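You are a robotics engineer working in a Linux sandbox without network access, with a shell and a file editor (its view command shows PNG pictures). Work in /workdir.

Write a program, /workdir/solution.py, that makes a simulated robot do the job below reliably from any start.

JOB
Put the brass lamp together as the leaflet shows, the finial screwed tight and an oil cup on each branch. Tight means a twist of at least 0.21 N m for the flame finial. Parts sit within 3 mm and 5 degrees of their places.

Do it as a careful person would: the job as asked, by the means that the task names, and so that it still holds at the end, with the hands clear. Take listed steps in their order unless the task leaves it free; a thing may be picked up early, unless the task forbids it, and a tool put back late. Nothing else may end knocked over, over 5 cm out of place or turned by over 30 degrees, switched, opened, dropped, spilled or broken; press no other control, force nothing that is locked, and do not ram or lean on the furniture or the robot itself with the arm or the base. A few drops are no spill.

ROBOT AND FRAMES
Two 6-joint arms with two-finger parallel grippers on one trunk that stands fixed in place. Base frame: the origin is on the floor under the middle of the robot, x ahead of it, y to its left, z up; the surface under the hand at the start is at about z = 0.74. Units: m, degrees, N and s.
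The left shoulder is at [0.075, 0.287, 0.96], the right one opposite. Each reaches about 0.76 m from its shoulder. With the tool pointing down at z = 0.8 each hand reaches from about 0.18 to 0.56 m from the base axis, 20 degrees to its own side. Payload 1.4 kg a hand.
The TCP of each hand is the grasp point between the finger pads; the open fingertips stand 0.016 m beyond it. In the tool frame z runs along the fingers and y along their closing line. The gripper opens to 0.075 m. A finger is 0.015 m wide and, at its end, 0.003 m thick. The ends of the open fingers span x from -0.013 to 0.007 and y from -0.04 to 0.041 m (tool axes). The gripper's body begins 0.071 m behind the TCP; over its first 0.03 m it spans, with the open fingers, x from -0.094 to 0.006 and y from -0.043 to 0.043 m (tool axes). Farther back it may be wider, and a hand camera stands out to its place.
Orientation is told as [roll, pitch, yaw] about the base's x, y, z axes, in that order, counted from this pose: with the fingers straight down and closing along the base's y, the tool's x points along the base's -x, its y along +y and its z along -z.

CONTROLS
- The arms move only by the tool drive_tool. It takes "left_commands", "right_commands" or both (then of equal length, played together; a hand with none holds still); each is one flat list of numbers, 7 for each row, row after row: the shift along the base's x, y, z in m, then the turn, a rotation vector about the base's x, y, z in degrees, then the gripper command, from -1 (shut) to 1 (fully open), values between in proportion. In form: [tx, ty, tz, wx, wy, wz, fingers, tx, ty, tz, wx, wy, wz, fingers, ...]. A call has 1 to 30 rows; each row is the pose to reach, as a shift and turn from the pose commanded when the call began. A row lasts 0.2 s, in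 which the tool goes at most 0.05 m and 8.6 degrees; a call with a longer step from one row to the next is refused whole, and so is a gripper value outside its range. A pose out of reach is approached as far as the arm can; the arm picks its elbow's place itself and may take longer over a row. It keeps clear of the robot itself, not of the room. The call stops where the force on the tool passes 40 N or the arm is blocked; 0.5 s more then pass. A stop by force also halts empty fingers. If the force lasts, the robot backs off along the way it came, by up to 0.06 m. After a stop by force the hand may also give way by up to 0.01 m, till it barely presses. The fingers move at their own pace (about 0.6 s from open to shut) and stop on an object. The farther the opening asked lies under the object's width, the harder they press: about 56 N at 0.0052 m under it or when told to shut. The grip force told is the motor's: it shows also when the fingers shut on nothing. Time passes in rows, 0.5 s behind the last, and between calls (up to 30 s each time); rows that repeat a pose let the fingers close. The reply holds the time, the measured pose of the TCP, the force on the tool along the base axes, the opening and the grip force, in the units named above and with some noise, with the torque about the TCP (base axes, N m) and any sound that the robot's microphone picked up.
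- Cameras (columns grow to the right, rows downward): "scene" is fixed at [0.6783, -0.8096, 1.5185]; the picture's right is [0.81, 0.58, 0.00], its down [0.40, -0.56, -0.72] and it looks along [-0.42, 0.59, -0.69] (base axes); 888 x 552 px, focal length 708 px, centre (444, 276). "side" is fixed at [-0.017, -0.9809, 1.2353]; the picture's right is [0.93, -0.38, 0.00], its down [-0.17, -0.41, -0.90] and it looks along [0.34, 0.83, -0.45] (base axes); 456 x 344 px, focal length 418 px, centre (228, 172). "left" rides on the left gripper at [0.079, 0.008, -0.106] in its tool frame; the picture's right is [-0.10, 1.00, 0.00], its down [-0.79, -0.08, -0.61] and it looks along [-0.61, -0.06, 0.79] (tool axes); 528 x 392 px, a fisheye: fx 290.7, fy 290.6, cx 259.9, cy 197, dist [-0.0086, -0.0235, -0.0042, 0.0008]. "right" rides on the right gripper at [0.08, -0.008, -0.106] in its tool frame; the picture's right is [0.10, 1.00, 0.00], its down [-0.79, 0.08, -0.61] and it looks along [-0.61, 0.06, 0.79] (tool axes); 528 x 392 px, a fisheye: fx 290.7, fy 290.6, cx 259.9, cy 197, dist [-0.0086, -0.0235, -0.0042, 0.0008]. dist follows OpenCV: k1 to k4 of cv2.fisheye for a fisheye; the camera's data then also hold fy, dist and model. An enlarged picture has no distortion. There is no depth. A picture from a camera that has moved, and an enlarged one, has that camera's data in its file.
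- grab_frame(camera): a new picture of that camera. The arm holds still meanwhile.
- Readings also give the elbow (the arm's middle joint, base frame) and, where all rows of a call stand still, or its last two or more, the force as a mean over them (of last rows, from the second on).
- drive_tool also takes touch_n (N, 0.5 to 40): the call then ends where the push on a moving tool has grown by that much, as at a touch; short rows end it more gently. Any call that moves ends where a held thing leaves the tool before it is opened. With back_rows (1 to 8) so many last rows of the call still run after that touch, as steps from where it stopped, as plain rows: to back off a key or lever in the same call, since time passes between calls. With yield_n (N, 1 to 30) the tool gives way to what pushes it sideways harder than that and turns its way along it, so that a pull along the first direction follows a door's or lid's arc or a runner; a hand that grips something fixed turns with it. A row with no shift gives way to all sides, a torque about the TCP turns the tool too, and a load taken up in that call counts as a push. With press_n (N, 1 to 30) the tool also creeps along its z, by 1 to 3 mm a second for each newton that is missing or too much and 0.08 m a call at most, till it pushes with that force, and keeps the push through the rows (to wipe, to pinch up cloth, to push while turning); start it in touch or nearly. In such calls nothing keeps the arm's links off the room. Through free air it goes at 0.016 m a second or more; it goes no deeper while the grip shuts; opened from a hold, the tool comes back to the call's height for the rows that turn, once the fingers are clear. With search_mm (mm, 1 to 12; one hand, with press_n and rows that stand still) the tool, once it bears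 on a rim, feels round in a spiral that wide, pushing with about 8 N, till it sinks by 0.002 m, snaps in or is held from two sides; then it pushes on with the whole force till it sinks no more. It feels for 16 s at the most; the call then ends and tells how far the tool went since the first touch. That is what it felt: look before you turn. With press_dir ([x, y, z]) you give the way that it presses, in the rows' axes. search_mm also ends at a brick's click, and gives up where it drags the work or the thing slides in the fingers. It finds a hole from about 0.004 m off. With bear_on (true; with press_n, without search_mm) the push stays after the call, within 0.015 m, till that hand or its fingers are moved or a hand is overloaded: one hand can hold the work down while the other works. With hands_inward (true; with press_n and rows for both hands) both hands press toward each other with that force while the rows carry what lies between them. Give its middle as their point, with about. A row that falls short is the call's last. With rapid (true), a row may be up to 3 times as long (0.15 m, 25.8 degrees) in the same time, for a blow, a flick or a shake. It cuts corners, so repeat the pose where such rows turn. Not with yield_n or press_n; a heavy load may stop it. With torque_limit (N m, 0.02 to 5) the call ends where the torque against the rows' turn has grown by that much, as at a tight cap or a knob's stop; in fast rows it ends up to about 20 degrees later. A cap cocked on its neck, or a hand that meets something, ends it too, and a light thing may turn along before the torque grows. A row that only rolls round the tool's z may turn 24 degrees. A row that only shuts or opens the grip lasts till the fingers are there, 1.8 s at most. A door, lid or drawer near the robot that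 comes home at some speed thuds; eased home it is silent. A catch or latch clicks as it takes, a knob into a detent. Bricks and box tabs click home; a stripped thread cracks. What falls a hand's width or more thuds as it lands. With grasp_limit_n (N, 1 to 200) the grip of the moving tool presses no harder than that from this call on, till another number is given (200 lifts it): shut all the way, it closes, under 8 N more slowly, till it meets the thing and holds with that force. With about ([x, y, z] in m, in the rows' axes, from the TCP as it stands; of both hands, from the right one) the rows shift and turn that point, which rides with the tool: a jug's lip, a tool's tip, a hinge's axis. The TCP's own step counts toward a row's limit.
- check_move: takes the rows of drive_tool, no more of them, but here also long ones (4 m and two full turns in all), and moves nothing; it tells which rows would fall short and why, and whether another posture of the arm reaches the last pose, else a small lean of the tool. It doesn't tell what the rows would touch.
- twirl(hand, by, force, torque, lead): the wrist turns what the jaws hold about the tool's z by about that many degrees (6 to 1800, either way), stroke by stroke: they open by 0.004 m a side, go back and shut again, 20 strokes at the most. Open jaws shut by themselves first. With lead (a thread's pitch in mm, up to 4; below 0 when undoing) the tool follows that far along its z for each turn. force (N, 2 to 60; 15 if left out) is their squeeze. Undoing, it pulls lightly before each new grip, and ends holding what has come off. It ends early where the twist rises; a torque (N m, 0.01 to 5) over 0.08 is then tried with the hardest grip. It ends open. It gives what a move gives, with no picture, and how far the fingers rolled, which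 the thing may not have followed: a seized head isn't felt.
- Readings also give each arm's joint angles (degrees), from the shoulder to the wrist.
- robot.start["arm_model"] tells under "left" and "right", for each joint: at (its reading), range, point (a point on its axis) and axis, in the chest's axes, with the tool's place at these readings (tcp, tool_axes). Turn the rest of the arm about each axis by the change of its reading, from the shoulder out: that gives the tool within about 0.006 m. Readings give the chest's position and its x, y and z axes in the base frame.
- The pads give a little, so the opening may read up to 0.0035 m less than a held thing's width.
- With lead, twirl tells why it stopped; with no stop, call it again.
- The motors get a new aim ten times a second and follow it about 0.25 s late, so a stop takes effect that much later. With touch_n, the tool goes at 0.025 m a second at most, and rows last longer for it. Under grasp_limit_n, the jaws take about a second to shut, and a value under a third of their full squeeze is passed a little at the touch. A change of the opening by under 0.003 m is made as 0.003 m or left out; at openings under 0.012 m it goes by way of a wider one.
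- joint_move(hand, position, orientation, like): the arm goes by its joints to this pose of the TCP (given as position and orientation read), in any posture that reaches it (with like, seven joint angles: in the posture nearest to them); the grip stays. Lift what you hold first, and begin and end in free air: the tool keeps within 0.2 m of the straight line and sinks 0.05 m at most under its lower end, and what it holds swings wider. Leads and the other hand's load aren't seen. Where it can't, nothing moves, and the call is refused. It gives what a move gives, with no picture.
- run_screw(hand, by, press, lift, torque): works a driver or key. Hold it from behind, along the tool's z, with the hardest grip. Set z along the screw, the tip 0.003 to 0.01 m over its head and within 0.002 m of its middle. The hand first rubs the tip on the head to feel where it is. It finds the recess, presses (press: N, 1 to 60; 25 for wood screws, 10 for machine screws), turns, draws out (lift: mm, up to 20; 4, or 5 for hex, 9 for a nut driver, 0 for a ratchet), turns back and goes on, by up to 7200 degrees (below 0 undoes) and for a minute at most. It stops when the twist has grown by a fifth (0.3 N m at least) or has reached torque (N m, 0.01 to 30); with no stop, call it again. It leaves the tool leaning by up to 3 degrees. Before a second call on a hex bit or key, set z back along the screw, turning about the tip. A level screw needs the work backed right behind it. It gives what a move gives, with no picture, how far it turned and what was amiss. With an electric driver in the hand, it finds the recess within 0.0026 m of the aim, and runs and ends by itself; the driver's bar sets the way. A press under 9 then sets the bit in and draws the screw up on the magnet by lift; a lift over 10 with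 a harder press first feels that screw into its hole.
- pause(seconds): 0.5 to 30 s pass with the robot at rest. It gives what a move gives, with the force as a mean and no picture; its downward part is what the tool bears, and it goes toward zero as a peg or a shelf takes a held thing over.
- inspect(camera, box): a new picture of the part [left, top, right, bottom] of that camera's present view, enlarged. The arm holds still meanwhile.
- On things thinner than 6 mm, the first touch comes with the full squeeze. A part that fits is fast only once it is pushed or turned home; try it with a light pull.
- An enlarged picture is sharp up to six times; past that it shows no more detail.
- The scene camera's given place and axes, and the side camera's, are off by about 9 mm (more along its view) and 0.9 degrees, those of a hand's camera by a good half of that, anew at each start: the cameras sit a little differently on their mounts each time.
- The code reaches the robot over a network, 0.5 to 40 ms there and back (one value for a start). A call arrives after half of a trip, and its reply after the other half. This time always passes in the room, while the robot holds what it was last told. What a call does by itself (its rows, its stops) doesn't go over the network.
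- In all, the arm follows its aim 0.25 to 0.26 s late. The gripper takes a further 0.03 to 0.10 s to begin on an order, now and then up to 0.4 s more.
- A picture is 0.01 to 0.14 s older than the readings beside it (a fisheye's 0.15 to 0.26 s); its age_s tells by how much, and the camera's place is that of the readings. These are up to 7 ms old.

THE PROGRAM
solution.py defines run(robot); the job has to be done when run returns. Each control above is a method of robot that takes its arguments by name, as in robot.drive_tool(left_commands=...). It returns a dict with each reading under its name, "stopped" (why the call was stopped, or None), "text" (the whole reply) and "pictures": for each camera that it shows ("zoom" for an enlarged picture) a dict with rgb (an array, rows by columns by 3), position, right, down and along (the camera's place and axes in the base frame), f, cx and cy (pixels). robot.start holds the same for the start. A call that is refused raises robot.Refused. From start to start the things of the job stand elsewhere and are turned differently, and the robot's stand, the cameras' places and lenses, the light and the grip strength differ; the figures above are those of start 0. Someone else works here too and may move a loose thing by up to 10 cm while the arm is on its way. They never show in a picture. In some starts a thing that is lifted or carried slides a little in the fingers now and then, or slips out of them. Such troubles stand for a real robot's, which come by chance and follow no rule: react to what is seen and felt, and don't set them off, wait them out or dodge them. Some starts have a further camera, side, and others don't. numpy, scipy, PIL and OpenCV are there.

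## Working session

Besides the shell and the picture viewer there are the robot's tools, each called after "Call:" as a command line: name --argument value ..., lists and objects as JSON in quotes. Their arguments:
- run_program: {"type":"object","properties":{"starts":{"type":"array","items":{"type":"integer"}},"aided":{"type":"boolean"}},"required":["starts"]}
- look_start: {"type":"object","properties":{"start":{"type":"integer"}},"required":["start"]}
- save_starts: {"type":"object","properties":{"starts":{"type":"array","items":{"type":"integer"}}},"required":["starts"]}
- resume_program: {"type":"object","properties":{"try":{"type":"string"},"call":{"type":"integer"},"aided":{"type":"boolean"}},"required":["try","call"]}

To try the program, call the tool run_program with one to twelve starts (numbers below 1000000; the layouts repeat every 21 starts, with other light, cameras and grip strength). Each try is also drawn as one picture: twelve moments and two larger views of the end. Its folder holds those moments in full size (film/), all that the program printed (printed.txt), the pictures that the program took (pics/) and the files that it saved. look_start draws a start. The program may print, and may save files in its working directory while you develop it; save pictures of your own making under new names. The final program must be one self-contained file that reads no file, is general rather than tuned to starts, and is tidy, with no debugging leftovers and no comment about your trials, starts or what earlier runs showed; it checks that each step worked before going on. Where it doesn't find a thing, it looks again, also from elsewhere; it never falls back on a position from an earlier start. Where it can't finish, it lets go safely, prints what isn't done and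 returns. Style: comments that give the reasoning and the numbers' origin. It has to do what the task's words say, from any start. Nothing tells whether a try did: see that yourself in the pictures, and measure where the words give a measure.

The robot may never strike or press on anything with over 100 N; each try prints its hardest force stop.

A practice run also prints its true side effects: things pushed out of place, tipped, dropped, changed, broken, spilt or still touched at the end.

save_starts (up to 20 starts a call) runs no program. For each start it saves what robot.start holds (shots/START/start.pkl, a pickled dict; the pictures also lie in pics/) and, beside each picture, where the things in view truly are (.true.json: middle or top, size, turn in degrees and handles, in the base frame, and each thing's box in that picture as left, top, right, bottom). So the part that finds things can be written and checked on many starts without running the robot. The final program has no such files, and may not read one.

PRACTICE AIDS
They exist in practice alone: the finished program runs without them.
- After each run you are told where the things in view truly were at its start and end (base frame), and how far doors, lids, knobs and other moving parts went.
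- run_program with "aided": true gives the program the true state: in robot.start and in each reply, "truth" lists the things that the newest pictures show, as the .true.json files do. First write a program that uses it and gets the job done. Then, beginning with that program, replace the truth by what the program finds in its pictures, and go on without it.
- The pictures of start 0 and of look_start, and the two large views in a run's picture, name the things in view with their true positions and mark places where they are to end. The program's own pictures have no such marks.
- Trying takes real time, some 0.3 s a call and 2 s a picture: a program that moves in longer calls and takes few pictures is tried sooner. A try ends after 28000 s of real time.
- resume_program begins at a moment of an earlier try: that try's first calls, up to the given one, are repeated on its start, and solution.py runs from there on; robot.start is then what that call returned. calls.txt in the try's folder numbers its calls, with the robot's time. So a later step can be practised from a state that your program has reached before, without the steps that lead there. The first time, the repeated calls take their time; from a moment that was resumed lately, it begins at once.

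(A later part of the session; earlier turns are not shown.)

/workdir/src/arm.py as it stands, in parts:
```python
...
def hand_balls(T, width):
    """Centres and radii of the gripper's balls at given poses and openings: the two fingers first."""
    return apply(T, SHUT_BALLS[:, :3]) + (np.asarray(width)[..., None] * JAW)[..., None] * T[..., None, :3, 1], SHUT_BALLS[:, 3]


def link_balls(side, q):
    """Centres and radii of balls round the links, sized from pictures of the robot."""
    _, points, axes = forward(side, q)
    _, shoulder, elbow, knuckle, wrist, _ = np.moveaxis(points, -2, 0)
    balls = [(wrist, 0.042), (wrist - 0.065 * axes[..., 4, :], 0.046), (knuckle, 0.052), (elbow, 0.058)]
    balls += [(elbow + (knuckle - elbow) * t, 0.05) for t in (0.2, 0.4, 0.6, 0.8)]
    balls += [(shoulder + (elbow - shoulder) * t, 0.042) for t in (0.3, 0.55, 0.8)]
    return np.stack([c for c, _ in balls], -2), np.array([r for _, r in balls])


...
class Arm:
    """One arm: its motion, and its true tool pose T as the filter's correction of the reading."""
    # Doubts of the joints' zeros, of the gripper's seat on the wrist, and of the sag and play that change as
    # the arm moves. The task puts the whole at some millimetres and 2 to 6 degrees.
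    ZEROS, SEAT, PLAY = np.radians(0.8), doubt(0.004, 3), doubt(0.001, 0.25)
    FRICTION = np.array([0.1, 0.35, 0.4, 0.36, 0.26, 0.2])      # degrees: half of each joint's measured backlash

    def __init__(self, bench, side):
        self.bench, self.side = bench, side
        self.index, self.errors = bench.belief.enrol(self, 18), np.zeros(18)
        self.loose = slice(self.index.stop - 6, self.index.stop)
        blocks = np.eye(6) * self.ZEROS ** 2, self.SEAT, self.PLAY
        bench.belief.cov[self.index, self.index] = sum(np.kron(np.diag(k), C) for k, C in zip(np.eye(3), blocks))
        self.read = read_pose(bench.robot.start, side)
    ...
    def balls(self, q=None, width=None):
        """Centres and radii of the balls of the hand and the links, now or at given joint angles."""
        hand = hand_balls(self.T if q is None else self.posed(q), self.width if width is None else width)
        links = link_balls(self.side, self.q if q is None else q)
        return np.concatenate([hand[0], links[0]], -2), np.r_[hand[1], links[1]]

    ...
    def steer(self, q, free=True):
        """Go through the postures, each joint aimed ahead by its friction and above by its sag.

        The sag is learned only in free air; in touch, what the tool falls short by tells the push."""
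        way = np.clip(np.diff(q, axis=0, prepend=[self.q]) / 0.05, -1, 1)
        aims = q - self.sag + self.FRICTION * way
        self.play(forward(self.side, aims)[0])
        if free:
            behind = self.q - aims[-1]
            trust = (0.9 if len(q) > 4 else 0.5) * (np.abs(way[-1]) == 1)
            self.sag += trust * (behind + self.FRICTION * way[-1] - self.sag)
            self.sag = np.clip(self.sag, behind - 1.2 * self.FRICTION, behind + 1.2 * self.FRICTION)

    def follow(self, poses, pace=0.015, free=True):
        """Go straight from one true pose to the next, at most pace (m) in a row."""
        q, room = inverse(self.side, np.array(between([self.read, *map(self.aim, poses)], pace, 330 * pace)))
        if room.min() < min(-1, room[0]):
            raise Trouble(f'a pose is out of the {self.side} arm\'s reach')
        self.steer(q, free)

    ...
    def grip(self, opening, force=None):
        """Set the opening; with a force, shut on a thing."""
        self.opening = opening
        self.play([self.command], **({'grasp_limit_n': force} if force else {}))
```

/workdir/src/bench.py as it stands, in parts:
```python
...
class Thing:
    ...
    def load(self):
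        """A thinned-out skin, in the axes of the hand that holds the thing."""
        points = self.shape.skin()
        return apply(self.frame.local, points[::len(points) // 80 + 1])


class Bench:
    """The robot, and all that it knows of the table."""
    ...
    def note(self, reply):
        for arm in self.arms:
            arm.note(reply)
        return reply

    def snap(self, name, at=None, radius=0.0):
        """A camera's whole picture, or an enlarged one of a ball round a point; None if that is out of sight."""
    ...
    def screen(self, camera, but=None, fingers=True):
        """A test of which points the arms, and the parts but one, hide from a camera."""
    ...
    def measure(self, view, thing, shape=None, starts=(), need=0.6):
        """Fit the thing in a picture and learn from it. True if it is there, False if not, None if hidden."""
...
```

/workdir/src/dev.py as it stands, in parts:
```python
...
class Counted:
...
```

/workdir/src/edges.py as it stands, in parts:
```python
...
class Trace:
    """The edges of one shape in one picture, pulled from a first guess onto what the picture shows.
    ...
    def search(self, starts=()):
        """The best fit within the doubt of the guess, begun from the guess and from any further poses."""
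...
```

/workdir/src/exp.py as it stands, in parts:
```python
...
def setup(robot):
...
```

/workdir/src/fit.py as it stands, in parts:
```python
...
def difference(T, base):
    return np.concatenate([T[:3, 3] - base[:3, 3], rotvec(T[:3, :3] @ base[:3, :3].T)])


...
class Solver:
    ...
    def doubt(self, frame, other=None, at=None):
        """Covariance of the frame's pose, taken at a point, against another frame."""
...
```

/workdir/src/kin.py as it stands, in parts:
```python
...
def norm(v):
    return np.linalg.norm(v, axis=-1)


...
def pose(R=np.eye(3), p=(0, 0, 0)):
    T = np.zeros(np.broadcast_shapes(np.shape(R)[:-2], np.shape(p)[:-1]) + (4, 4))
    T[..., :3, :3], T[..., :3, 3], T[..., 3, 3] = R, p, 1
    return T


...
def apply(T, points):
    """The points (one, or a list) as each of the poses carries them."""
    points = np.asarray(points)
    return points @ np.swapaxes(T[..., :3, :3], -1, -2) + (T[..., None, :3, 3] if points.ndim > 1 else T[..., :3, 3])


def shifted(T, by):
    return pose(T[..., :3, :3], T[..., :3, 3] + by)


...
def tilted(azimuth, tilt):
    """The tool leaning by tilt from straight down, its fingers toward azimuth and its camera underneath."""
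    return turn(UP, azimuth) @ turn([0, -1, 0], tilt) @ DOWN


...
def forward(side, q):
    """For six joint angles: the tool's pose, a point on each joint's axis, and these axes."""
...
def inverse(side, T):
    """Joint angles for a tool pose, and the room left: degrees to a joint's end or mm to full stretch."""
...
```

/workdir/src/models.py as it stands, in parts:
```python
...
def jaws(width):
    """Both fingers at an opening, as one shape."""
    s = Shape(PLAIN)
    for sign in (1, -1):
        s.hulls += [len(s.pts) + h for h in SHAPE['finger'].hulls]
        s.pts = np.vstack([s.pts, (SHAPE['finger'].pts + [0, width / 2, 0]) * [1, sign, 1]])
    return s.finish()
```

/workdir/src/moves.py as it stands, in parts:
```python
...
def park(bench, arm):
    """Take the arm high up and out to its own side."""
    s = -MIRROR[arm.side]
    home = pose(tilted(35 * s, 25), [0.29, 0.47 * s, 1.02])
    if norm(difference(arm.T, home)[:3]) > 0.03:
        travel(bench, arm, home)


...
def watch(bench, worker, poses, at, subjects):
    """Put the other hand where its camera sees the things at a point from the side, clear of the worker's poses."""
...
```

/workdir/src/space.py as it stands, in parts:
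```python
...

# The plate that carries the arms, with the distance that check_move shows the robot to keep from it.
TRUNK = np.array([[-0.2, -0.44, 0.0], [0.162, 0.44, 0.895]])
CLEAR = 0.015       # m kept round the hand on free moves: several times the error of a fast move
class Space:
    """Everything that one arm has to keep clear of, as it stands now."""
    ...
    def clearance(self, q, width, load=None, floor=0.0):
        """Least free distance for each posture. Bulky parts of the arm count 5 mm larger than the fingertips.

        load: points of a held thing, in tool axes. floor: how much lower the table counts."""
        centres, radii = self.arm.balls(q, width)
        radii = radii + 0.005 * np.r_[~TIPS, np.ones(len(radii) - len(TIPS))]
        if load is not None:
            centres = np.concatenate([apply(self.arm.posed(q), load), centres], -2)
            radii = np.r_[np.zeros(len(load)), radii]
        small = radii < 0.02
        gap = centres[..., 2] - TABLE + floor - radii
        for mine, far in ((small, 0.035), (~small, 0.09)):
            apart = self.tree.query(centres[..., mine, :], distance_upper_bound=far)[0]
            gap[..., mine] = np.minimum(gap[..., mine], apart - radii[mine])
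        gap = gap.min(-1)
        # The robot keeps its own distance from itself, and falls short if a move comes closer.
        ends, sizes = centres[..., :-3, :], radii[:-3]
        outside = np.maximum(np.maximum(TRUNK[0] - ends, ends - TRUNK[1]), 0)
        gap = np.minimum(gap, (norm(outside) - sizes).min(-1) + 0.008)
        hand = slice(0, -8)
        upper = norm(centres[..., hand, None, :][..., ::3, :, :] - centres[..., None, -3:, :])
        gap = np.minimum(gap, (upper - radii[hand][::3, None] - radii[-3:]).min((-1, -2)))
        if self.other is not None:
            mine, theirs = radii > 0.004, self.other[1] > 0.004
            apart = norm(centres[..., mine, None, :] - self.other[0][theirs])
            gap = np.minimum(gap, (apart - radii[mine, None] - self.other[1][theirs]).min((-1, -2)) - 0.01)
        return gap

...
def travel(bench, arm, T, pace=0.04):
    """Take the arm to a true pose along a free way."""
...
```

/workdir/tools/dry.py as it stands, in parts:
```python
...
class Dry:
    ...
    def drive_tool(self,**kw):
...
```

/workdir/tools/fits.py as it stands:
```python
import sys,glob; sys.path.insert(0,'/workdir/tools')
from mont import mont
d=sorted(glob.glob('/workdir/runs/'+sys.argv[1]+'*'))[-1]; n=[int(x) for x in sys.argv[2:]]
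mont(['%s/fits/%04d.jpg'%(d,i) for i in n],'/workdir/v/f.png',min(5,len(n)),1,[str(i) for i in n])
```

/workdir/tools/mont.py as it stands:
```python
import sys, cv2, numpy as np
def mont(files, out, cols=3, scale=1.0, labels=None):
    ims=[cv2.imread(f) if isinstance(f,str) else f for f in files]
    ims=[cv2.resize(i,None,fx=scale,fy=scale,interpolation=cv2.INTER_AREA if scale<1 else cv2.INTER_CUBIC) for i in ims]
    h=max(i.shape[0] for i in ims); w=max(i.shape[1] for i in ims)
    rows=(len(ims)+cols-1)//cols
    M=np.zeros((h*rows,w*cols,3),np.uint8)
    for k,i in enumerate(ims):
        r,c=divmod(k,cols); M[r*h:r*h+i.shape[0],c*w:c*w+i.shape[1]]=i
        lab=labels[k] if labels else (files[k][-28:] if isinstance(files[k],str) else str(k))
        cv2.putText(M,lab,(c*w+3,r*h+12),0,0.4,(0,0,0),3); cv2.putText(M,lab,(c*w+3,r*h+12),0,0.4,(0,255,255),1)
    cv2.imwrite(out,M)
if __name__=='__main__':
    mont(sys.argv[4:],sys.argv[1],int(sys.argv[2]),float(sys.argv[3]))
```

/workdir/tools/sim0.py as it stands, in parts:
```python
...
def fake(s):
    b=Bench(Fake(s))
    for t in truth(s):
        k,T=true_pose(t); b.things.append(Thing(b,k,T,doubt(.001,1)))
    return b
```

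```bash
cd /workdir; sed -n '11,200p' runs/013_start5/log.txt | cut -c1-150 | head -75; tail -3 runs/013_start5/log.txt; echo; tail -12 runs/013_start0/log.txt
```

```text
  18 PLAN dish 0.91 left 971 0
  21    fit#9 left dish q 0.76 sur 10 share 1.00 [-2.3 -5.5 -4.9] 
  22       settle [-2.6  0.6 -1.7  2.8 14.3 -1.4] [ 1.1 -0.6  2.6 -2.9  1.4  2. ]
  23       settle [-0.4 -1.1  0.1  2.6 -1.6 -1.1] [ 1.1 -0.6  1.7 -1.9 -0.2  1.7]
  24    fit#10 left dish q 0.80 sur 4 share 1.00 [-0.7 -1.4 -0.2] 
  25       settle [-1.1 -1.7 -0.5  1.   0.6  3.7] [-2.2 -0.  -0.6  3.9 -3.6 -3.2]
  26       settle [ 1.5  0.2  0.9 -4.4  4.9 -4.1] [-1.4 -0.8  3.5 -1.6 -1.5 -2.1]
  27       settle [-1.9  0.4 -0.7  0.3 -2.7 -0.4] [-1.  -0.2  0.3  1.4 -1.4 -1.5]
  27 before close [ 1.9 -0.4  0.7 -0.3  2.7  0.4]
  28 closed 24.1 24.0
  30    fit#11 left dish q 0.88 sur 0 share 0.94 [ 0.  -0.5 -0.1] 
  30 in hand 24.1 [ 1.2 -0.3 -0.5  0.   0.2  0.3]
  31 watch 36 5 0.22
  33    fit#12 left tip q 0.90 sur 3 share 1.00 [ 0.4 -1.1  2.3] 
  33    fit#13 left dish q 0.87 sur 1 share 0.94 [ 0.6 -0.3 -0.4] 
  34    fit#14 right tip q 0.92 sur 6 share 1.00 [ 8.9 -7.6 -4.9] 
  34    fit#15 right dish q 0.84 sur 12 share 0.87 [-4.1  2.1  2.1] 
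  34 off [ -5.9   4.6 192.    0.7   1.   -0.5] sd [ 4.2  4.5  2.6  3.2  3.1 21.5]
  35       settle [ 0.3 -0.9  1.9 -4.2 -4.8 -1.1] [0.2 4.8 8.1 9.1 5.2 1.4]
  36       settle [ 0.3  1.1 -0.1 -0.6 -3.5  3.7] [ 0.2  6.2  8.1 13.   4.7  1. ]
  37       settle [-0.3 -0.5 -0.9 -0.5 -0.7 -2.5] [ 0.   6.1  6.8 14.8  5.1  1.3]
  38       settle [0.3 0.3 1.3 0.5 1.4 4.8] [ 0.   6.1  8.2 13.3  4.1  0.3]
  39    fit#16 left tip q 0.86 sur 2 share 0.82 [ 0.8  0.5 -0.1] 
  39    fit#17 left dish q 0.83 sur 0 share 0.94 [ 0.2 -0.2 -0.1] 
  40    fit#18 right tip q 0.91 sur 1 share 0.89 [-0.2 -0.1  0. ] 
  40    fit#19 right dish q 0.81 sur 1 share 0.88 [-0.2 -0.  -0. ] 
  40 off [ -0.5  -1.1 180.3   0.1  -0.2  -0. ] sd [ 3.5  3.5  2.2  2.9  2.9 21.1]
  41       settle [-0.1  0.  -0.9 -0.4  4.7 -1. ] [ 0.3  4.8  9.3 11.8  5.2  0.3]
  42       settle [-1.   0.2 -1.7  3.6  2.3  0.9] [ 0.3  5.1  7.6 12.2  4.2  0.3]
  43       settle [-1.   0.5 -1.3  0.3  3.9  0.3] [ 0.5  5.5  5.5 12.3  4.5  0.3]
  44       settle [ 1.4 -0.3  0.9  3.7 -3.2  2.9] [ 0.5  4.5  8.  12.3  2.7  0.3]
  45    fit#20 left tip q 0.58 sur 0 share 0.82 [ 0.1 -0.  -0. ] REJECTED
  45    fit#21 left again q 0.94 sur 3 share 1.00 [-1.   3.6 -4.7] 
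  45    fit#22 left dish q 0.83 sur 0 share 0.94 [ 0.2 -0.1 -0. ] 
  46    fit#23 right tip q 0.93 sur 0 share 1.00 [ 0.1 -1.8 -1.2] 
  46    fit#24 right dish q 0.48 sur 9 share 0.90 [ 4.2 -1.4 -2. ] REJECTED
  46    fit#25 right again q 0.81 sur 1 share 0.90 [-0.2  3.3 -3.2] 
  46 off [ -0.5  -1.2 183.4  -0.4   0.4  -0.6] sd [31.2 28.5 25.4  6.9  7.6 41.2]
  47       settle [-0.1  0.4 -0.1  0.   0.5  0.2] [ 0.7  4.6  7.5 12.4  2.8  0.4]
  48    fit#26 left tip q 0.82 sur 0 share 0.89 [-0.7 -0.4 -1.5] 
  48    fit#27 left dish q 0.90 sur 2 share 0.94 [ 1.5 -2.4  1.6] 
  49    fit#28 right tip q 0.91 sur 2 share 1.00 [ 1.8 -2.5 -0.8] 
  49    fit#29 right dish q 0.78 sur 1 share 0.88 [ 0.2  0.2 -0.3] 
  49 off [  0.5  -0.1 184.9   0.1  -0.4   0.5] sd [ 4.   4.1  3.1  3.8  4.  37.8]
  50       settle [-1.4  0.  -0.8 -2.1  1.7 -1.5] [ 0.7  5.5  4.9 12.4  4.   0. ]
  51       settle [-0.3 -0.   2.2  0.9  3.7  0.3] [ 0.7  5.4  8.   8.5  4.  -0.2]
  52       settle [-0.6  0.3 -0.7 -0.5 -0.2 -0.5] [ 0.7  5.4  6.2  9.9  4.  -0.2]
  53       settle [-0.3  0.3  0.6 -0.9  3.5  0.6] [ 0.7  5.3  7.2  8.3  4.5 -0.2]
  54    fit#30 left tip q 0.89 sur 1 share 0.83 [ 0.5  0.3 -0.1] 
  54    fit#31 left dish q 0.88 sur 0 share 0.95 [ 0.3 -0.4 -0.1] 
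  55    fit#32 right tip q 0.88 sur 0 share 0.89 [-0.1 -0.2  0. ] 
  55    fit#33 right dish q 0.79 sur 3 share 0.88 [-0.2  0.3  0.7] 
  55 off [  0.4  -0.8 181.7   0.   -0.2  -0.3] sd [ 3.7  4.4  2.8  3.1  3.3 35.1]
  56    sink 171.5 [  0.4  -0.8 171.5   0.   -0.2  -0.1] [ 0.2 -0.3 -1.1]
  56 lower 15.89 24
  59    lowered [  0.3  -3.9   4.2 -13.8  -7.  -16.6] [-4.8  3.9  3.6]
  62    fit#34 left dish q 0.67 sur 6 share 0.95 [-0.4  0.6  4.7] 
  62 seated [True, None] [-0.   0.   2.5 -0.8 -0.6 -0. ]
  62 PLAN stout 0.45 left 940 6
  66    fit#35 left stout q 0.97 sur 13 share 1.00 [-4.1  6.  -1.7] 
  67       settle [-1.3 -1.6 -0.4 -6.8  9.7  4.5] [ 0.5  0.   3.  -2.8 -1.8  1. ]
  68    fit#36 left stout q 0.91 sur 3 share 1.00 [-0.2 -1.5 -0.5] 
  69       settle [ 0.1  0.7  0.4 -0.4 -1.9 -1.4] [ 1.1 -0.2  4.  -4.3 -1.3  2.5]
  69 before close [-0.1 -0.7 -0.4  0.4  1.9  1.4]
  70 closed 38.2 38.7
  72    fit#37 left stout q 0.93 sur 0 share 0.94 [-0.2  0.4  0.2] 
  72 in hand 38.2 [-1.2  0.2 -0.8 -0.2  0.6  0.3]
  73 watch 36 5 0.22
  75    fit#38 left tip q 0.93 sur 2 share 1.00 [-0.9 -1.6  1.2] 
  75    fit#39 left stout q 0.90 sur 0 share 0.94 [-0.1  0.1 -0. ] 
  76    fit#40 right tip q 0.95 sur 1 share 1.00 [ 0.1 -0.5 -1.2] 
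  76    fit#41 right stout q 0.86 sur 15 share 0.53 [-3.5  2.5  2.2] 
  76 off [ -3.9   6.8 172.8   0.4   1.4  -0.7] sd [ 3.3  3.1  2.4  5.4  4.8 28. ]
  77       settle [ 1.8  0.1  2.2  2.4 -2.3  4.3] [-2.3 -1.6  5.9  4.3  0.2 -0.1]
  78       settle [ 0.8 -0.   2.5 -3.2 -9.2  1.8] [-2.3 -0.2  5.1  6.6 -0.2 -0.4]
  94 lower 16.01 24
  96 astray left stopped in row 12 (left hand): the held thing left the tool; the commanded pose is now the measured one [ -1.1  -0.4 120.9   1.5  -7.8   1.5] [ 2.1 -0.8 -0.1] [ 19.7  20.3 113.5 -20.7  62.8 -14.7]
  96 TROUBLE the left arm was stopped or fell short

  65       settle [-1.5 -1.3  1.1 -1.7 -1.1 -3.1] [ 2.4 -5.9  1.9  2.5  2.   3.8]
  66    fit#35 left stout q 0.90 sur 1 share 1.00 [-0.4  0.3 -0.4] 
  67       settle [ 1.9 -0.8  1.4  4.2 -2.8 -1.2] [-2.6 -3.2  2.6  2.7  0.9 -2.7]
  68       settle [-4.9 -0.9 -1.4 -5.  10.1 -1.7] [-2.  -4.8 -0.1  2.7  2.  -1.1]
  69       settle [ 2.8  1.   0.7  5.1 -6.   4.5] [-1.9 -3.4  0.8  2.7  0.8 -2.9]
  69 before close [-2.8 -1.  -0.7 -5.1  6.  -4.5]
  70 closed 39.0 38.7
  72    fit#36 left stout q 0.90 sur 1 share 0.96 [0.4 0.3 0.2] 
  72 in hand 39.0 [-0.2  0.7 -1.3 -1.1 -0.1  0.9]
  73 watch 24 5 0.22
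  74 astray right None [  54.1 -122.4  -24.5 -160.1  324.8 -464.1] [ 0.6 -0.2  0.3] [ 27.  -49.4 141.5  42.5 116.   15.4]
  74 TROUBLE the right arm was stopped or fell short
```

```bash
cd /workdir; cat > solution.py <<'EOF'
import sys; sys.path.insert(0,'/workdir/src')
from exp import *
import pickle
def run(robot):
    b=Bench(Counted(robot)); b.clutter=np.array([[5.,5,5]])
    for a in b.arms: park(b,a)
    rng=np.random.default_rng(int(abs(robot.start['left_position'][0])*1e4)); J=[]
    for a,p in ((b.arms[0],[.45,.3,1.0]),(b.arms[1],[.35,-.45,.95])):
        travel(b,a,pose(tilted(10,50),p)); q0=inverse(a.side,a.command)[0]; out=[]
        def go(q,n):
            T=forward(a.side,q)[0]; d=difference(T,a.command)
            r=b.note(robot.drive_tool(**{a.side+'_commands':[float(x) for x in [*d[:3],*np.degrees(d[3:]),1]]*n})); a.command=T
            out.append((q.copy(),a.q.copy(),n))
        for n in (1,3):
            for k in range(45): go(q0+rng.normal(0,.8,6),n)
        J.append(out); park(b,a)
    a=b.arms[0]; out=[]
    while len(out)<150:
        q=rng.uniform([-60,-70,100,-88,20,-100],[90,50,175,88,160,100]); T=forward('left',q)[0]
        if T[2,3]<.76 or T[0,3]<.15 or np.abs(inverse('left',T)[0]-q).max()>1 or norm(difference(T,a.command)[3:])>2.2: continue
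        c,r=a.balls(q,.075)
        if not -0.01<Space(b,a).clearance(q,.075,floor=1)<0.06: continue
        rows=[]
        for X in forward('left',a.q+np.linspace(0,1,13)[1:,None]*(q-a.q))[0]:
            d=difference(X,a.command); rows+=[*d[:3],*np.degrees(d[3:]),1]
        try: r=robot.check_move(left_commands=[float(x) for x in rows])
        except robot.Refused as e: continue
        out.append((T,q,0,r['text']))
    pickle.dump((out,J),open('chk.pkl','wb'))
EOF
```

```text
(no output)
```

Call:
run_program --starts '[5,0,30]' --aided true

```text
start 5: the program ran to its end; ended at 186 s after 336 calls; force stops 0; side effects: none; picture: runs/014_start5/film.png
truly, at the start (base frame, m): lamp foot middle [0.528, 0.065, 0.849], turned -97.0 degrees; drip dish middle [0.485, 0.224, 0.75], turned -100.0 degrees; stout lamp stem middle [0.345, 0.487, 0.76], turned 14.0 degrees; branch ring middle [0.317, 0.06, 0.749], turned -8.0 degrees; slim lamp stem middle [0.341, 0.228, 0.765], turned -113.0 degrees; star oil bowl middle [0.437, 0.486, 0.753], turned -176.0 degrees; lamp bead middle [0.624, 0.316, 0.747], turned -127.0 degrees; lamp branch middle [0.588, -0.31, 0.748], turned 19.0 degrees; small oil cup middle [0.463, -0.362, 0.754], turned -148.0 degrees; lamp branch middle [0.47, -0.176, 0.767], turned -10.0 degrees; small oil cup middle [0.399, 0.091, 0.754], turned 98.0 degrees; lamp branch middle [0.635, -0.07, 0.753], turned 11.0 degrees; small oil cup middle [0.348, -0.201, 0.754], turned -109.0 degrees; lamp branch middle [0.345, -0.056, 0.748], turned 129.0 degrees; small oil cup middle [0.41, -0.084, 0.754], turned 33.0 degrees; flame finial middle [0.615, 0.206, 0.749], turned -76.0 degrees
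truly, at the end (base frame, m): lamp foot middle [0.528, 0.065, 0.849], turned -97.0 degrees; drip dish middle [0.485, 0.224, 0.75], turned -100.0 degrees; stout lamp stem middle [0.345, 0.487, 0.76], turned 14.0 degrees; branch ring middle [0.317, 0.06, 0.749], turned -8.0 degrees; slim lamp stem middle [0.341, 0.228, 0.765], turned -113.0 degrees; star oil bowl middle [0.437, 0.486, 0.753], turned -176.0 degrees; lamp bead middle [0.624, 0.316, 0.747], turned -127.0 degrees; lamp branch middle [0.588, -0.31, 0.748], turned 19.0 degrees; small oil cup middle [0.463, -0.362, 0.754], turned -148.0 degrees; lamp branch middle [0.47, -0.176, 0.767], turned -10.0 degrees; small oil cup middle [0.399, 0.091, 0.754], turned 98.0 degrees; lamp branch middle [0.635, -0.07, 0.753], turned 11.0 degrees; small oil cup middle [0.348, -0.201, 0.754], turned -109.0 degrees; lamp branch middle [0.345, -0.056, 0.748], turned 129.0 degrees; small oil cup middle [0.41, -0.084, 0.754], turned 33.0 degrees; flame finial middle [0.615, 0.206, 0.749], turned -76.0 degrees

start 0: the program ran to its end; ended at 198 s after 336 calls; force stops 0; side effects: none; picture: runs/014_start0/film.png
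truly, at the start (base frame, m): lamp foot middle [0.293, -0.113, 0.849], turned 173.0 degrees; drip dish middle [0.48, 0.073, 0.75], turned -162.0 degrees; stout lamp stem middle [0.252, 0.227, 0.76], turned -108.0 degrees; branch ring middle [0.364, 0.075, 0.749], turned 166.0 degrees; slim lamp stem middle [0.486, -0.074, 0.765], turned 49.0 degrees; star oil bowl middle [0.413, 0.248, 0.753], turned -13.0 degrees; lamp bead middle [0.301, 0.322, 0.747], turned 110.0 degrees; lamp branch middle [0.587, -0.21, 0.748], turned -106.0 degrees; small oil cup middle [0.49, -0.145, 0.754], turned -30.0 degrees; lamp branch middle [0.486, -0.243, 0.748], turned -54.0 degrees; small oil cup middle [0.239, -0.256, 0.754], turned 56.0 degrees; lamp branch middle [0.335, -0.224, 0.753], turned 179.0 degrees; small oil cup middle [0.29, -0.555, 0.754], turned 54.0 degrees; lamp branch middle [0.547, -0.363, 0.748], turned -45.0 degrees; small oil cup middle [0.239, -0.427, 0.754], turned -44.0 degrees; flame finial middle [0.514, 0.255, 0.749], turned 170.0 degrees
truly, at the end (base frame, m): lamp foot middle [0.293, -0.113, 0.849], turned 173.0 degrees; drip dish middle [0.48, 0.073, 0.75], turned -162.0 degrees; stout lamp stem middle [0.252, 0.227, 0.76], turned -108.0 degrees; branch ring middle [0.364, 0.075, 0.749], turned 166.0 degrees; slim lamp stem middle [0.486, -0.074, 0.765], turned 49.0 degrees; star oil bowl middle [0.413, 0.248, 0.753], turned -13.0 degrees; lamp bead middle [0.301, 0.322, 0.747], turned 110.0 degrees; lamp branch middle [0.587, -0.21, 0.748], turned -106.0 degrees; small oil cup middle [0.49, -0.145, 0.754], turned -30.0 degrees; lamp branch middle [0.486, -0.243, 0.748], turned -54.0 degrees; small oil cup middle [0.239, -0.256, 0.754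], turned 56.0 degrees; lamp branch middle [0.335, -0.224, 0.753], turned 179.0 degrees; small oil cup middle [0.29, -0.555, 0.754], turned 54.0 degrees; lamp branch middle [0.547, -0.363, 0.748], turned -45.0 degrees; small oil cup middle [0.239, -0.427, 0.754], turned -44.0 degrees; flame finial middle [0.514, 0.255, 0.749], turned 170.0 degrees

start 30: the program ran to its end; ended at 194 s after 336 calls; force stops 0; side effects: none; picture: runs/014_start30/film.png
truly, at the start (base frame, m): lamp foot middle [0.35, -0.11, 0.849], turned -90.0 degrees; drip dish middle [0.384, 0.051, 0.75], turned -87.0 degrees; stout lamp stem middle [0.523, 0.017, 0.76], turned -88.0 degrees; branch ring middle [0.347, 0.328, 0.749], turned 170.0 degrees; slim lamp stem middle [0.218, 0.209, 0.765], turned 93.0 degrees; star oil bowl middle [0.418, 0.193, 0.753], turned -173.0 degrees; lamp bead middle [0.275, 0.128, 0.747], turned 129.0 degrees; lamp branch middle [0.267, 0.033, 0.748], turned -80.0 degrees; small oil cup middle [0.481, -0.054, 0.754], turned -64.0 degrees; lamp branch middle [0.444, -0.384, 0.767], turned -130.0 degrees; small oil cup middle [0.512, -0.492, 0.754], turned -101.0 degrees; lamp branch middle [0.235, -0.113, 0.748], turned -109.0 degrees; small oil cup middle [0.527, -0.145, 0.754], turned 5.0 degrees; lamp branch middle [0.388, -0.576, 0.748], turned 7.0 degrees; small oil cup middle [0.263, -0.374, 0.754], turned 129.0 degrees; flame finial middle [0.53, -0.308, 0.749], turned -111.0 degrees
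truly, at the end (base frame, m): lamp foot middle [0.35, -0.11, 0.849], turned -90.0 degrees; drip dish middle [0.384, 0.051, 0.75], turned -87.0 degrees; stout lamp stem middle [0.523, 0.017, 0.76], turned -88.0 degrees; branch ring middle [0.347, 0.328, 0.749], turned 170.0 degrees; slim lamp stem middle [0.218, 0.209, 0.765], turned 93.0 degrees; star oil bowl middle [0.418, 0.193, 0.753], turned -173.0 degrees; lamp bead middle [0.275, 0.128, 0.747], turned 129.0 degrees; lamp branch middle [0.267, 0.033, 0.748], turned -80.0 degrees; small oil cup middle [0.481, -0.054, 0.754], turned -64.0 degrees; lamp branch middle [0.444, -0.384, 0.767], turned -130.0 degrees; small oil cup middle [0.512, -0.492, 0.754], turned -101.0 degrees; lamp branch middle [0.235, -0.113, 0.748], turned -109.0 degrees; small oil cup middle [0.527, -0.145, 0.754], turned 5.0 degrees; lamp branch middle [0.388, -0.576, 0.748], turned 7.0 degrees; small oil cup middle [0.263, -0.374, 0.754], turned 129.0 degrees; flame finial middle [0.53, -0.308, 0.749], turned -111.0 degrees
```

```bash
cd /workdir; cat > /tmp/a.py <<'EOF'
import pickle,re,collections,sys
sys.path[:0]=['/workdir/src','/workdir/tools']
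from sim0 import *
from scipy.optimize import least_squares
np.set_printoptions(precision=2)
for s in (5,0,30):
    out,J=pickle.load(open(f'/workdir/runs/014_start{s}/chk.pkl','rb'))
    for side,o in zip(SIDES,J):
        c=np.array([x[0] for x in o]); r=np.array([x[1] for x in o]); n=np.array([x[2] for x in o])
        for nn in (1,3):
            res=[]
            for j in range(6):
                m=n[1:]==nn
                f=lambda p:(np.clip(r[:-1,j],c[1:,j]+p[0]-p[1],c[1:,j]+p[0]+p[1])-r[1:,j])[m]
                z=least_squares(f,[0,.2]); res.append([*z.x,np.std(z.fun)])
            res=np.array(res); print(s,side,nn,'dead',res[:,1],'noise',res[:,2])
c=np.array([x[0] for x in o]); r=np.array([x[1] for x in o])
for j in (1,):
    x=c[1:,j]-r[:-1,j]; y=r[1:,j]-c[1:,j]; i=np.argsort(x); print(np.c_[x,y][i][::4].T)
EOF
python /tmp/a.py | cut -c1-170
```

```text
5 left 1 dead [0.15 0.27 0.26 0.19 0.19 0.22] noise [0.16 0.16 0.23 0.17 0.18 0.13]
5 left 3 dead [0.13 0.33 0.2  0.19 0.2  0.25] noise [0.13 0.16 0.21 0.18 0.17 0.13]
5 right 1 dead [0.12 0.2  0.22 0.22 0.22 0.14] noise [0.16 0.16 0.23 0.28 0.18 0.2 ]
5 right 3 dead [0.12 0.21 0.18 0.29 0.17 0.19] noise [0.14 0.15 0.26 0.32 0.15 0.17]
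0 left 1 dead [0.15 0.21 0.23 0.31 0.12 0.13] noise [0.12 0.15 0.23 0.23 0.2  0.14]
0 left 3 dead [0.13 0.24 0.27 0.21 0.17 0.16] noise [0.11 0.16 0.23 0.26 0.13 0.12]
0 right 1 dead [0.17 0.21 0.23 0.25 0.18 0.16] noise [0.15 0.2  0.19 0.26 0.15 0.15]
0 right 3 dead [0.15 0.23 0.25 0.23 0.2  0.19] noise [0.12 0.14 0.16 0.22 0.16 0.15]
30 left 1 dead [0.17 0.31 0.19 0.22 0.18 0.16] noise [0.16 0.15 0.2  0.24 0.16 0.13]
30 left 3 dead [0.16 0.24 0.22 0.18 0.12 0.16] noise [0.14 0.14 0.22 0.2  0.16 0.15]
30 right 1 dead [0.15 0.26 0.22 0.26 0.23 0.2 ] noise [0.14 0.18 0.24 0.26 0.14 0.19]
30 right 3 dead [0.11 0.24 0.27 0.19 0.14 0.17] noise [0.14 0.16 0.21 0.24 0.15 0.19]
[[-3.39 -2.16 -1.79 -1.41 -1.29 -1.11 -1.03 -0.94 -0.66 -0.45 -0.26  0.11  0.25  0.49  0.62  0.68  0.86  1.08  1.2   1.52  1.9   2.54  3.17]
 [ 0.14  0.51  0.29  0.42  0.19  0.26  0.31  0.18  0.36  0.2   0.28  0.02 -0.13 -0.05 -0.38 -0.45 -0.06 -0.27 -0.21 -0.1   0.13 -0.29 -0.27]]
```

```bash
cd /workdir; cat > /tmp/a.py <<'EOF'
import pickle,re,collections,sys
sys.path[:0]=['/workdir/src','/workdir/tools']
from sim0 import *
from scipy.optimize import least_squares
np.set_printoptions(precision=2)
for s in (5,0,30):
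    out,J=pickle.load(open(f'/workdir/runs/014_start{s}/chk.pkl','rb'))
    for side,o in zip(SIDES,J):
        c=np.array([x[0] for x in o]); r=np.array([x[1] for x in o]); E=[]
        for j in range(6):
            f=lambda p:(np.clip(r[:-1,j],c[1:,j]+p[0]-p[1],c[1:,j]+p[0]+p[1])-r[1:,j])
            E.append(least_squares(f,[0,.2]).fun)
        E=np.array(E).T
        D=np.array([difference(forward(side,q+e)[0],forward(side,q)[0]) for q,e in zip(r[1:],E)])*[1e3,1e3,1e3,57,57,57]
        step=norm(np.diff(forward(side,c)[0][:,:3,3],axis=0))*1e3
        print(s,side,D.std(0),'auto',np.array([np.mean(D[k:]*D[:-k]/D.var(0)) for k in (1,2,5)]),'small/large steps',D[step<9].std(0)[:3].mean().round(2),D[step>14].std(0)[:3].mean().round(2))
# self collision
b=fake(5); a=b.arms[0]; R=[]
for d in ('011_start5','014_start5','014_start0','014_start30'):
    for T,q,cl,t in pickle.load(open(f'/workdir/runs/{d}/chk.pkl','rb'))[0]:
        last=bool(re.search(r'(row|,) 12 \(',t))
        if 'every row' in t: R.append((q,0))
        elif 'body' in t and 'no clear posture' in t: R.append((q,1))
pickle.dump(R,open('/tmp/self.pkl','wb'))
print(len(R),sum(x[1] for x in R))
EOF
python /tmp/a.py | cut -c1-170
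```

```text
5 left [0.8  0.74 0.95 0.11 0.17 0.12] auto [ 0.16  0.17 -0.04] small/large steps 0.72 0.91
5 right [0.69 0.89 1.09 0.17 0.19 0.13] auto [ 0.06  0.04 -0.04] small/large steps 0.71 0.94
0 left [0.82 0.62 1.22 0.11 0.21 0.14] auto [0.05 0.03 0.07] small/large steps 0.83 0.84
0 right [0.73 0.65 0.79 0.16 0.15 0.14] auto [ 0.12  0.01 -0.02] small/large steps 0.62 0.91
30 left [0.74 0.83 0.81 0.11 0.18 0.13] auto [0.1  0.15 0.04] small/large steps 0.65 0.84
30 right [0.66 0.83 1.04 0.15 0.16 0.13] auto [0.05 0.07 0.03] small/large steps 0.64 1.0
858 102
```

```bash
cd /workdir; cat > /tmp/a.py <<'EOF'
import pickle,re,collections,sys
sys.path[:0]=['/workdir/src','/workdir/tools']
from sim0 import *
np.set_printoptions(precision=0)
R=pickle.load(open('/tmp/self.pkl','rb')); R.append((np.array([27,-50,142,42,116,15.]),1))
Q=np.array([r[0] for r in R]); bad=np.array([r[1] for r in R],bool)
T=forward('left',Q)[0]; c,r=hand_balls(T,.075); lc,lr=link_balls('left',Q); n=len(TIPS)
G={'fing':(c[:,:n:3],r[:n:3]),'palm':(c[:,n:n+20],r[n:n+20]),'cam':(c[:,n+20:],r[n+20:]),'wrist':(lc[:,:3],lr[:3])}
def seg(c,a,b):
    d=(b-a)[:,None]; t=np.clip(((c-a[:,None])*d).sum(-1)/(d*d).sum(-1),0,1); return norm(c-a[:,None]-t[...,None]*d)
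pts=forward('left',Q)[1]; one=np.ones((len(Q),1))
F={}
for k,(cc,rr) in G.items():
    F[k+'-box']=(norm(np.maximum(np.maximum(np.array([-.2,-.42,0])-cc,cc-np.array([.125,.42,.89])),0))-rr).min(1)
    F[k+'-col']=(seg(cc,one*[.06,.3,.89],one*[.06,.3,.96])-rr).min(1)-.04
    F[k+'-up']=(seg(cc,pts[:,1],pts[:,2])-rr).min(1)-.04
    if k!='wrist': F[k+'-fore']=(seg(cc,pts[:,2],pts[:,2]+.8*(pts[:,3]-pts[:,2]))-rr).min(1)-.04
    F[k+'-pole']=(norm(cc[...,:2])-rr).min(1)-.04
N=list(F); X=np.array([F[k] for k in N]).T*1e3
print('ok-min'); 
for i,k in enumerate(N): print(k,np.sort(X[~bad,i])[[0,1,2,4,8,16]],end=' | ')
print()
lim=np.sort(X[~bad],0)[0]; ex=X-lim
for i in np.flatnonzero(bad):
    j=ex[i].argmin()
    if ex[i,j]>4: print(Q[i],[(N[j],int(X[i,j])) for j in np.argsort(ex[i])[:3]])
EOF
python /tmp/a.py | cut -c1-900
```

```text
ok-min
fing-box [ 5.  8. 16. 19. 21. 26.] | fing-col [30. 33. 34. 38. 42. 53.] | fing-up [18. 22. 24. 26. 30. 40.] | fing-fore [ 84.  94.  95.  97.  98. 105.] | fing-pole [ 76.  76.  78.  85.  96. 113.] | palm-box [ 2. 19. 25. 27. 30. 35.] | palm-col [15. 33. 38. 39. 43. 50.] | palm-up [-1. 16. 20. 22. 26. 35.] | palm-fore [4. 4. 4. 5. 6. 7.] | palm-pole [ 2. 12. 31. 46. 63. 83.] | cam-box [-9. -9. -7.  1.  5. 15.] | cam-col [13. 17. 18. 19. 27. 33.] | cam-up [-6. -3. -3. -1.  4. 11.] | cam-fore [28. 31. 33. 37. 43. 48.] | cam-pole [-23.   1.  24.  33.  51.  76.] | wrist-box [11. 13. 16. 19. 24. 33.] | wrist-col [-0.  7.  8. 11. 13. 18.] | wrist-up [-10. -10.  -8.  -6.  -5.  -2.] | wrist-pole [-17.  -3.   1.  11.  21.  54.] | 
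[ 18.  33. 144.  21. 168.  35.] [('fing-fore', 104), ('cam-box', 13), ('palm-fore', 42)]
[ 24.  18. 133.  50.  73. -37.] [('fing-box', 27), ('palm-fore', 29), ('palm-box', 58)]
[ -18.   -4.  153.   34.   90. -103.] [('fing-box', 34), ('palm-fore', 36), ('palm-box', 45)]
[ 62.  35. 105.  38. 120.  94.] [('cam-box', 20), ('palm-fore', 35), ('wrist-box', 84)]
[ 30.  23. 171. -53. 119. -28.] [('wrist-box', 21), ('wrist-up', 6), ('wrist-col', 30)]
[-34.  38. 122.  77.  91. 100.] [('palm-fore', 11), ('fing-box', 32), ('palm-box', 35)]
[-77. -33. 148.  33.  63.  11.] [('cam-col', 26), ('cam-up', 10), ('palm-fore', 37)]
[ 58.  28. 141.   7. 151.  18.] [('wrist-box', 28), ('cam-box', 9), ('palm-box', 33)]
[72. 57. 56. 70. 92. 34.] [('fing-box', 14), ('palm-fore', 16), ('palm-box', 22)]
[ 58.  27. 149. -44.  74. -11.] [('wrist-box', 30), ('fing-box', 31), ('palm-box', 39)]
[  5.   4. 161.  15.  90. -65.] [('fing-box', 22), ('palm-box', 32), ('cam-box', 29)]
[-14.  -5. 156.  29.  83. -94.] [('fing-box', 39), ('palm-fore', 38), ('palm-box', 49)]
[ 52.  23. 124.  60.  93. -76.] [('palm-box', 17), ('palm-fore', 23), ('fing-box', 30)]
[ 43.  18. 134.  50.  78. -74.] [('fing-box', 16), ('palm-box', 16), ('palm-fore', 28)]
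[ 65.  46. 100.  60. 151.  85.] [('palm-fore', 24), ('cam-box', 27), ('fing-fore', 122)]
[  8.  17. 150.  39. 144. -20.] [('fing-box', 21), ('cam-up', 20), ('cam-col', 41)]
[-12. -35. 144.  59. 147.  55.] [('cam-col', 29), ('cam-up', 10), ('palm-fore', 24)]
[ 36.  27. 128.  54. 150.  60.] [('palm-fore', 27), ('fing-fore', 119), ('cam-box', 27)]
[ 29.  43. 115.  63.  51. -31.] [('fing-box', 19), ('palm-fore', 21), ('fing-fore', 131)]
[  3.  33. 164. -20.  23.  92.] [('cam-fore', 40), ('fing-box', 26), ('wrist-box', 42)]
[-51.  21. 123.  63.  99.  83.] [('palm-fore', 21), ('fing-box', 29), ('palm-box', 53)]
[ 11.   8. 145.  56. 128. -25.] [('fing-box', 11), ('fing-col', 45), ('palm-fore', 25)]
[  5.  -1. 155.  26. 110.  73.] [('fing-box', 39), ('palm-fore', 39), ('fing-col', 75)]
[  8. -13. 153.  40.  89.  48.] [('fing-box', 23), ('fing-col', 50), ('palm-fore', 33)]
[ 39.   5. 151.   2. 124.  54.] [('cam-box', 28), ('palm-fore', 45), ('wrist-box', 85)]
[-34. -23. 139.  78.  65.  96.] [('palm-fore', 10), ('fing-up', 30), ('fing-col', 44)]
[  3.  27. 173. -72. 134. -10.] [('wrist-box', 20), ('wrist-up', 0), ('wrist-col', 22)]
[ 40. -13. 149.  39.  98.  82.] [('fing-box', 20), ('palm-box', 28), ('palm-fore', 34)]
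[-38.  42. 130.  54.  66.  81.] [('palm-fore', 26), ('palm-box', 33), ('fing-box', 50)]
[  9.   4. 143.  52. 109.  62.] [('fing-box', 22), ('fing-col', 52), ('palm-fore', 27)]
[  5. -20. 151.  46.  77.  35.] [('fing-col', 50), ('fing-box', 25), ('cam-col', 40)]
[-24.  34. 134.  41. 145. -40.] [('fing-box', 28), ('palm-fore', 34), ('cam-fore', 63)]
[-37.  28. 148. -29. 141. -19.] [('cam-box', 16), ('palm-fore', 46), ('fing-fore', 146)]
[  5.  29. 149.  32.  20.  62.] [('cam-fore', 32), ('fing-box', 24), ('palm-fore', 38)]
[ 41.  23. 116.  80.  86.  59.] [('fing-box', 9), ('palm-fore', 9), ('fing-fore', 133)]
[ -9. -10. 161.  21.  91. -64.] [('cam-box', 7), ('fing-box', 28), ('palm-box', 35)]
[ -8.  -8. 168.  -4. 110.  43.] [('wrist-up', 19), ('cam-box', 25), ('palm-fore', 46)]
[ 53.  -1. 140.  13.  65.  59.] [('fing-box', 23), ('palm-box', 35), ('fing-pole', 109)]
[ -8.  39. 117.  81.  86.   2.] [('palm-fore', 8), ('fing-box', 28), ('cam-fore', 54)]
[-51.  -0. 156.  12.  76. -64.] [('palm-box', 27), ('fing-box', 31), ('wrist-box', 46)]
[ 41.  32. 130.  62. 111.  56.] [('cam-box', -4), ('fing-box', 19), ('palm-fore', 21)]
[ 11.  29. 126.  82. 127.  50.] [('palm-fore', 7), ('fing-box', 36), ('fing-fore', 118)]
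[ 27. -50. 142.  42. 116.  15.] [('cam-col', 24), ('cam-up', 7), ('palm-fore', 33)]
```

```bash
cd /workdir; python tools/fits.py 013_start5 16 17 18 19 15 20 22 23 24 25 26 27 28 29 34; python - <<'EOF'
import json,glob
for f in sorted(glob.glob('/workdir/runs/013_start5/pics/04[0-9]*.json')): print(f[-20:],json.load(open(f)).get('age_s'))
EOF
sed -n 38,50p runs/013_start5/calls.txt | tr '\n' ';'
```

```text
5/pics/040_zoom.json 0.223
5/pics/045_zoom.json 0.184
5/pics/046_zoom.json 0.197
38 44.1 s drive_tool;39 44.1 s inspect;40 44.3 s inspect;41 45.5 s drive_tool;42 46.6 s drive_tool;43 47.7 s drive_tool;44 48.8 s drive_tool;45 48.8 s inspect;46 49.0 s inspect;47 50.2 s drive_tool;48 50.2 s inspect;49 50.3 s inspect;50 51.5 s drive_tool;
```

View /workdir/v/f.png

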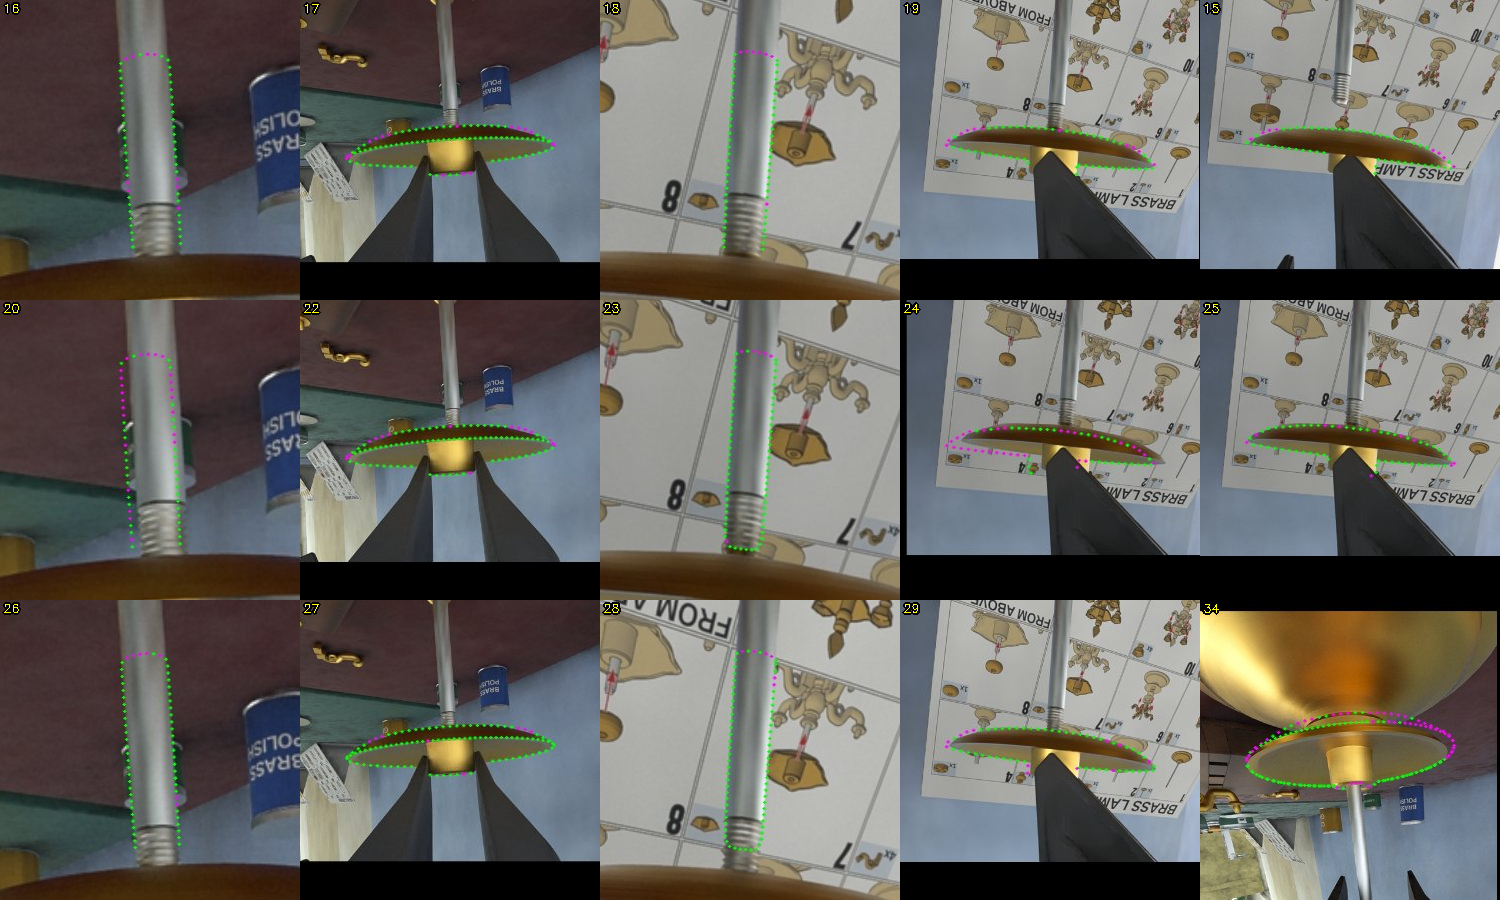

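```bash
cd /workdir; python - <<'EOF'
p='/workdir/src/arm.py'; s=open(p).read()
s=s.replace("np.array([0.1, 0.35, 0.4, 0.36, 0.26, 0.2])      # degrees: half of each joint's measured backlash","np.array([0.12, 0.23, 0.23, 0.22, 0.16, 0.15])   # degrees by which each joint is measured to trail")
s=s.replace("prepend=[self.q]) / 0.05, -1, 1)","prepend=[self.q]) / 0.15, -1, 1)").replace("(0.9 if len(q) > 4 else 0.5)","(0.8 if len(q) > 4 else 0.4)")
s=s.replace("behind - 1.2 * self.FRICTION, behind + 1.2 * self.FRICTION","behind - 2 * self.FRICTION, behind + 2 * self.FRICTION")
open(p,'w').write(s)
p='/workdir/src/space.py'; s=open(p).read()
s=s.replace('''# The plate that carries the arms, with the distance that check_move shows the robot to keep from it.
TRUNK = np.array([[-0.2, -0.44, 0.0], [0.162, 0.44, 0.895]])''','''TRUNK = np.array([[-0.2, -0.42, 0.0], [0.125, 0.42, 0.89]])     # corners of the plate that carries the arms''')
s=s.replace("        # The robot keeps its own distance from itself, and falls short if a move comes closer.\n        ends, sizes = centres[..., :-3, :], radii[:-3]","        # check_move shows that the robot keeps about 0.04 m from its plate and 0.015 m from its upper arm.\n        ends, sizes = centres[..., :-4, :], radii[:-4]")
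s=s.replace(".min(-1) + 0.008)",".min(-1) - 0.034)").replace("hand = slice(0, -8)","hand = slice(0, -11)")
s=s.replace("""        upper = norm(centres[..., hand, None, :][..., ::3, :, :] - centres[..., None, -3:, :])
        gap = np.minimum(gap, (upper - radii[hand][::3, None] - radii[-3:]).min((-1, -2)))""","""        upper = norm(centres[..., hand, None, :] - centres[..., None, -4:, :])
        gap = np.minimum(gap, (upper - radii[hand, None] - radii[-4:]).min((-1, -2)) - 0.01)""").replace("hand = slice(0, -11)","hand = np.r_[:len(radii) - 40:5, len(radii) - 40:len(radii) - 12]")
open(p,'w').write(s)
p='/workdir/src/arm.py'; s=open(p).read()
s=s.replace("balls += [(shoulder + (elbow - shoulder) * t, 0.042) for t in (0.3, 0.55, 0.8)]","balls += [(shoulder + (elbow - shoulder) * t, r) for t, r in ((0, 0.055), (0.27, 0.044), (0.52, 0.042), (0.77, 0.042))]")
open(p,'w').write(s)
EOF
cat > solution.py <<'EOF'
import sys; sys.path.insert(0,'/workdir/src')
from exp import *
import pickle
def run(robot):
    b=setup(robot); a=b.arms[0]; foot=b.things[0]; tip=apply(foot.T,[0,0,.219]); rng=np.random.default_rng(0)
    T=pose(tilted(-25,50),tip+[0,0,.02]); travel(b,a,T); out=[]; w=b.arms[1]
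    watch(b,a,[T],tip,[(foot,SHAPE['tip'])])
    for k in range(3):
        a.follow([shifted(T,[0,.01*k,.005*k])])
        for x in (a,w): b.measure(b.snap(x.side,tip,.03),foot,SHAPE['tip'])
    a.grip(.02)
    for k in range(50):
        q=a.q; a.follow([shifted(T,rng.normal(0,.002,3))]); row=[a.q-q]
        v=b.snap('left',tip,.03); t=Trace(v,v.camera.T,SHAPE['tip'],foot.T,doubt(.002,0),b.screen(v.camera,foot)).search(); row+=[t.quality,(t.T[:3,3]-foot.T[:3,3])]
        v=b.snap('right',a.T[:3,3],.04); t=Trace(v,v.camera.T,jaws(a.width),a.T,doubt(.003,0),lambda e,X:apply(inv(a.T),X)[:,2]<-.03).search(); row+=[t.quality,(t.T[:3,3]-a.T[:3,3])]
        out.append(row)
    pickle.dump((out,a.T,a.camera.T,w.camera.T),open('o.pkl','wb'))
EOF
```

```text
(no output)
```

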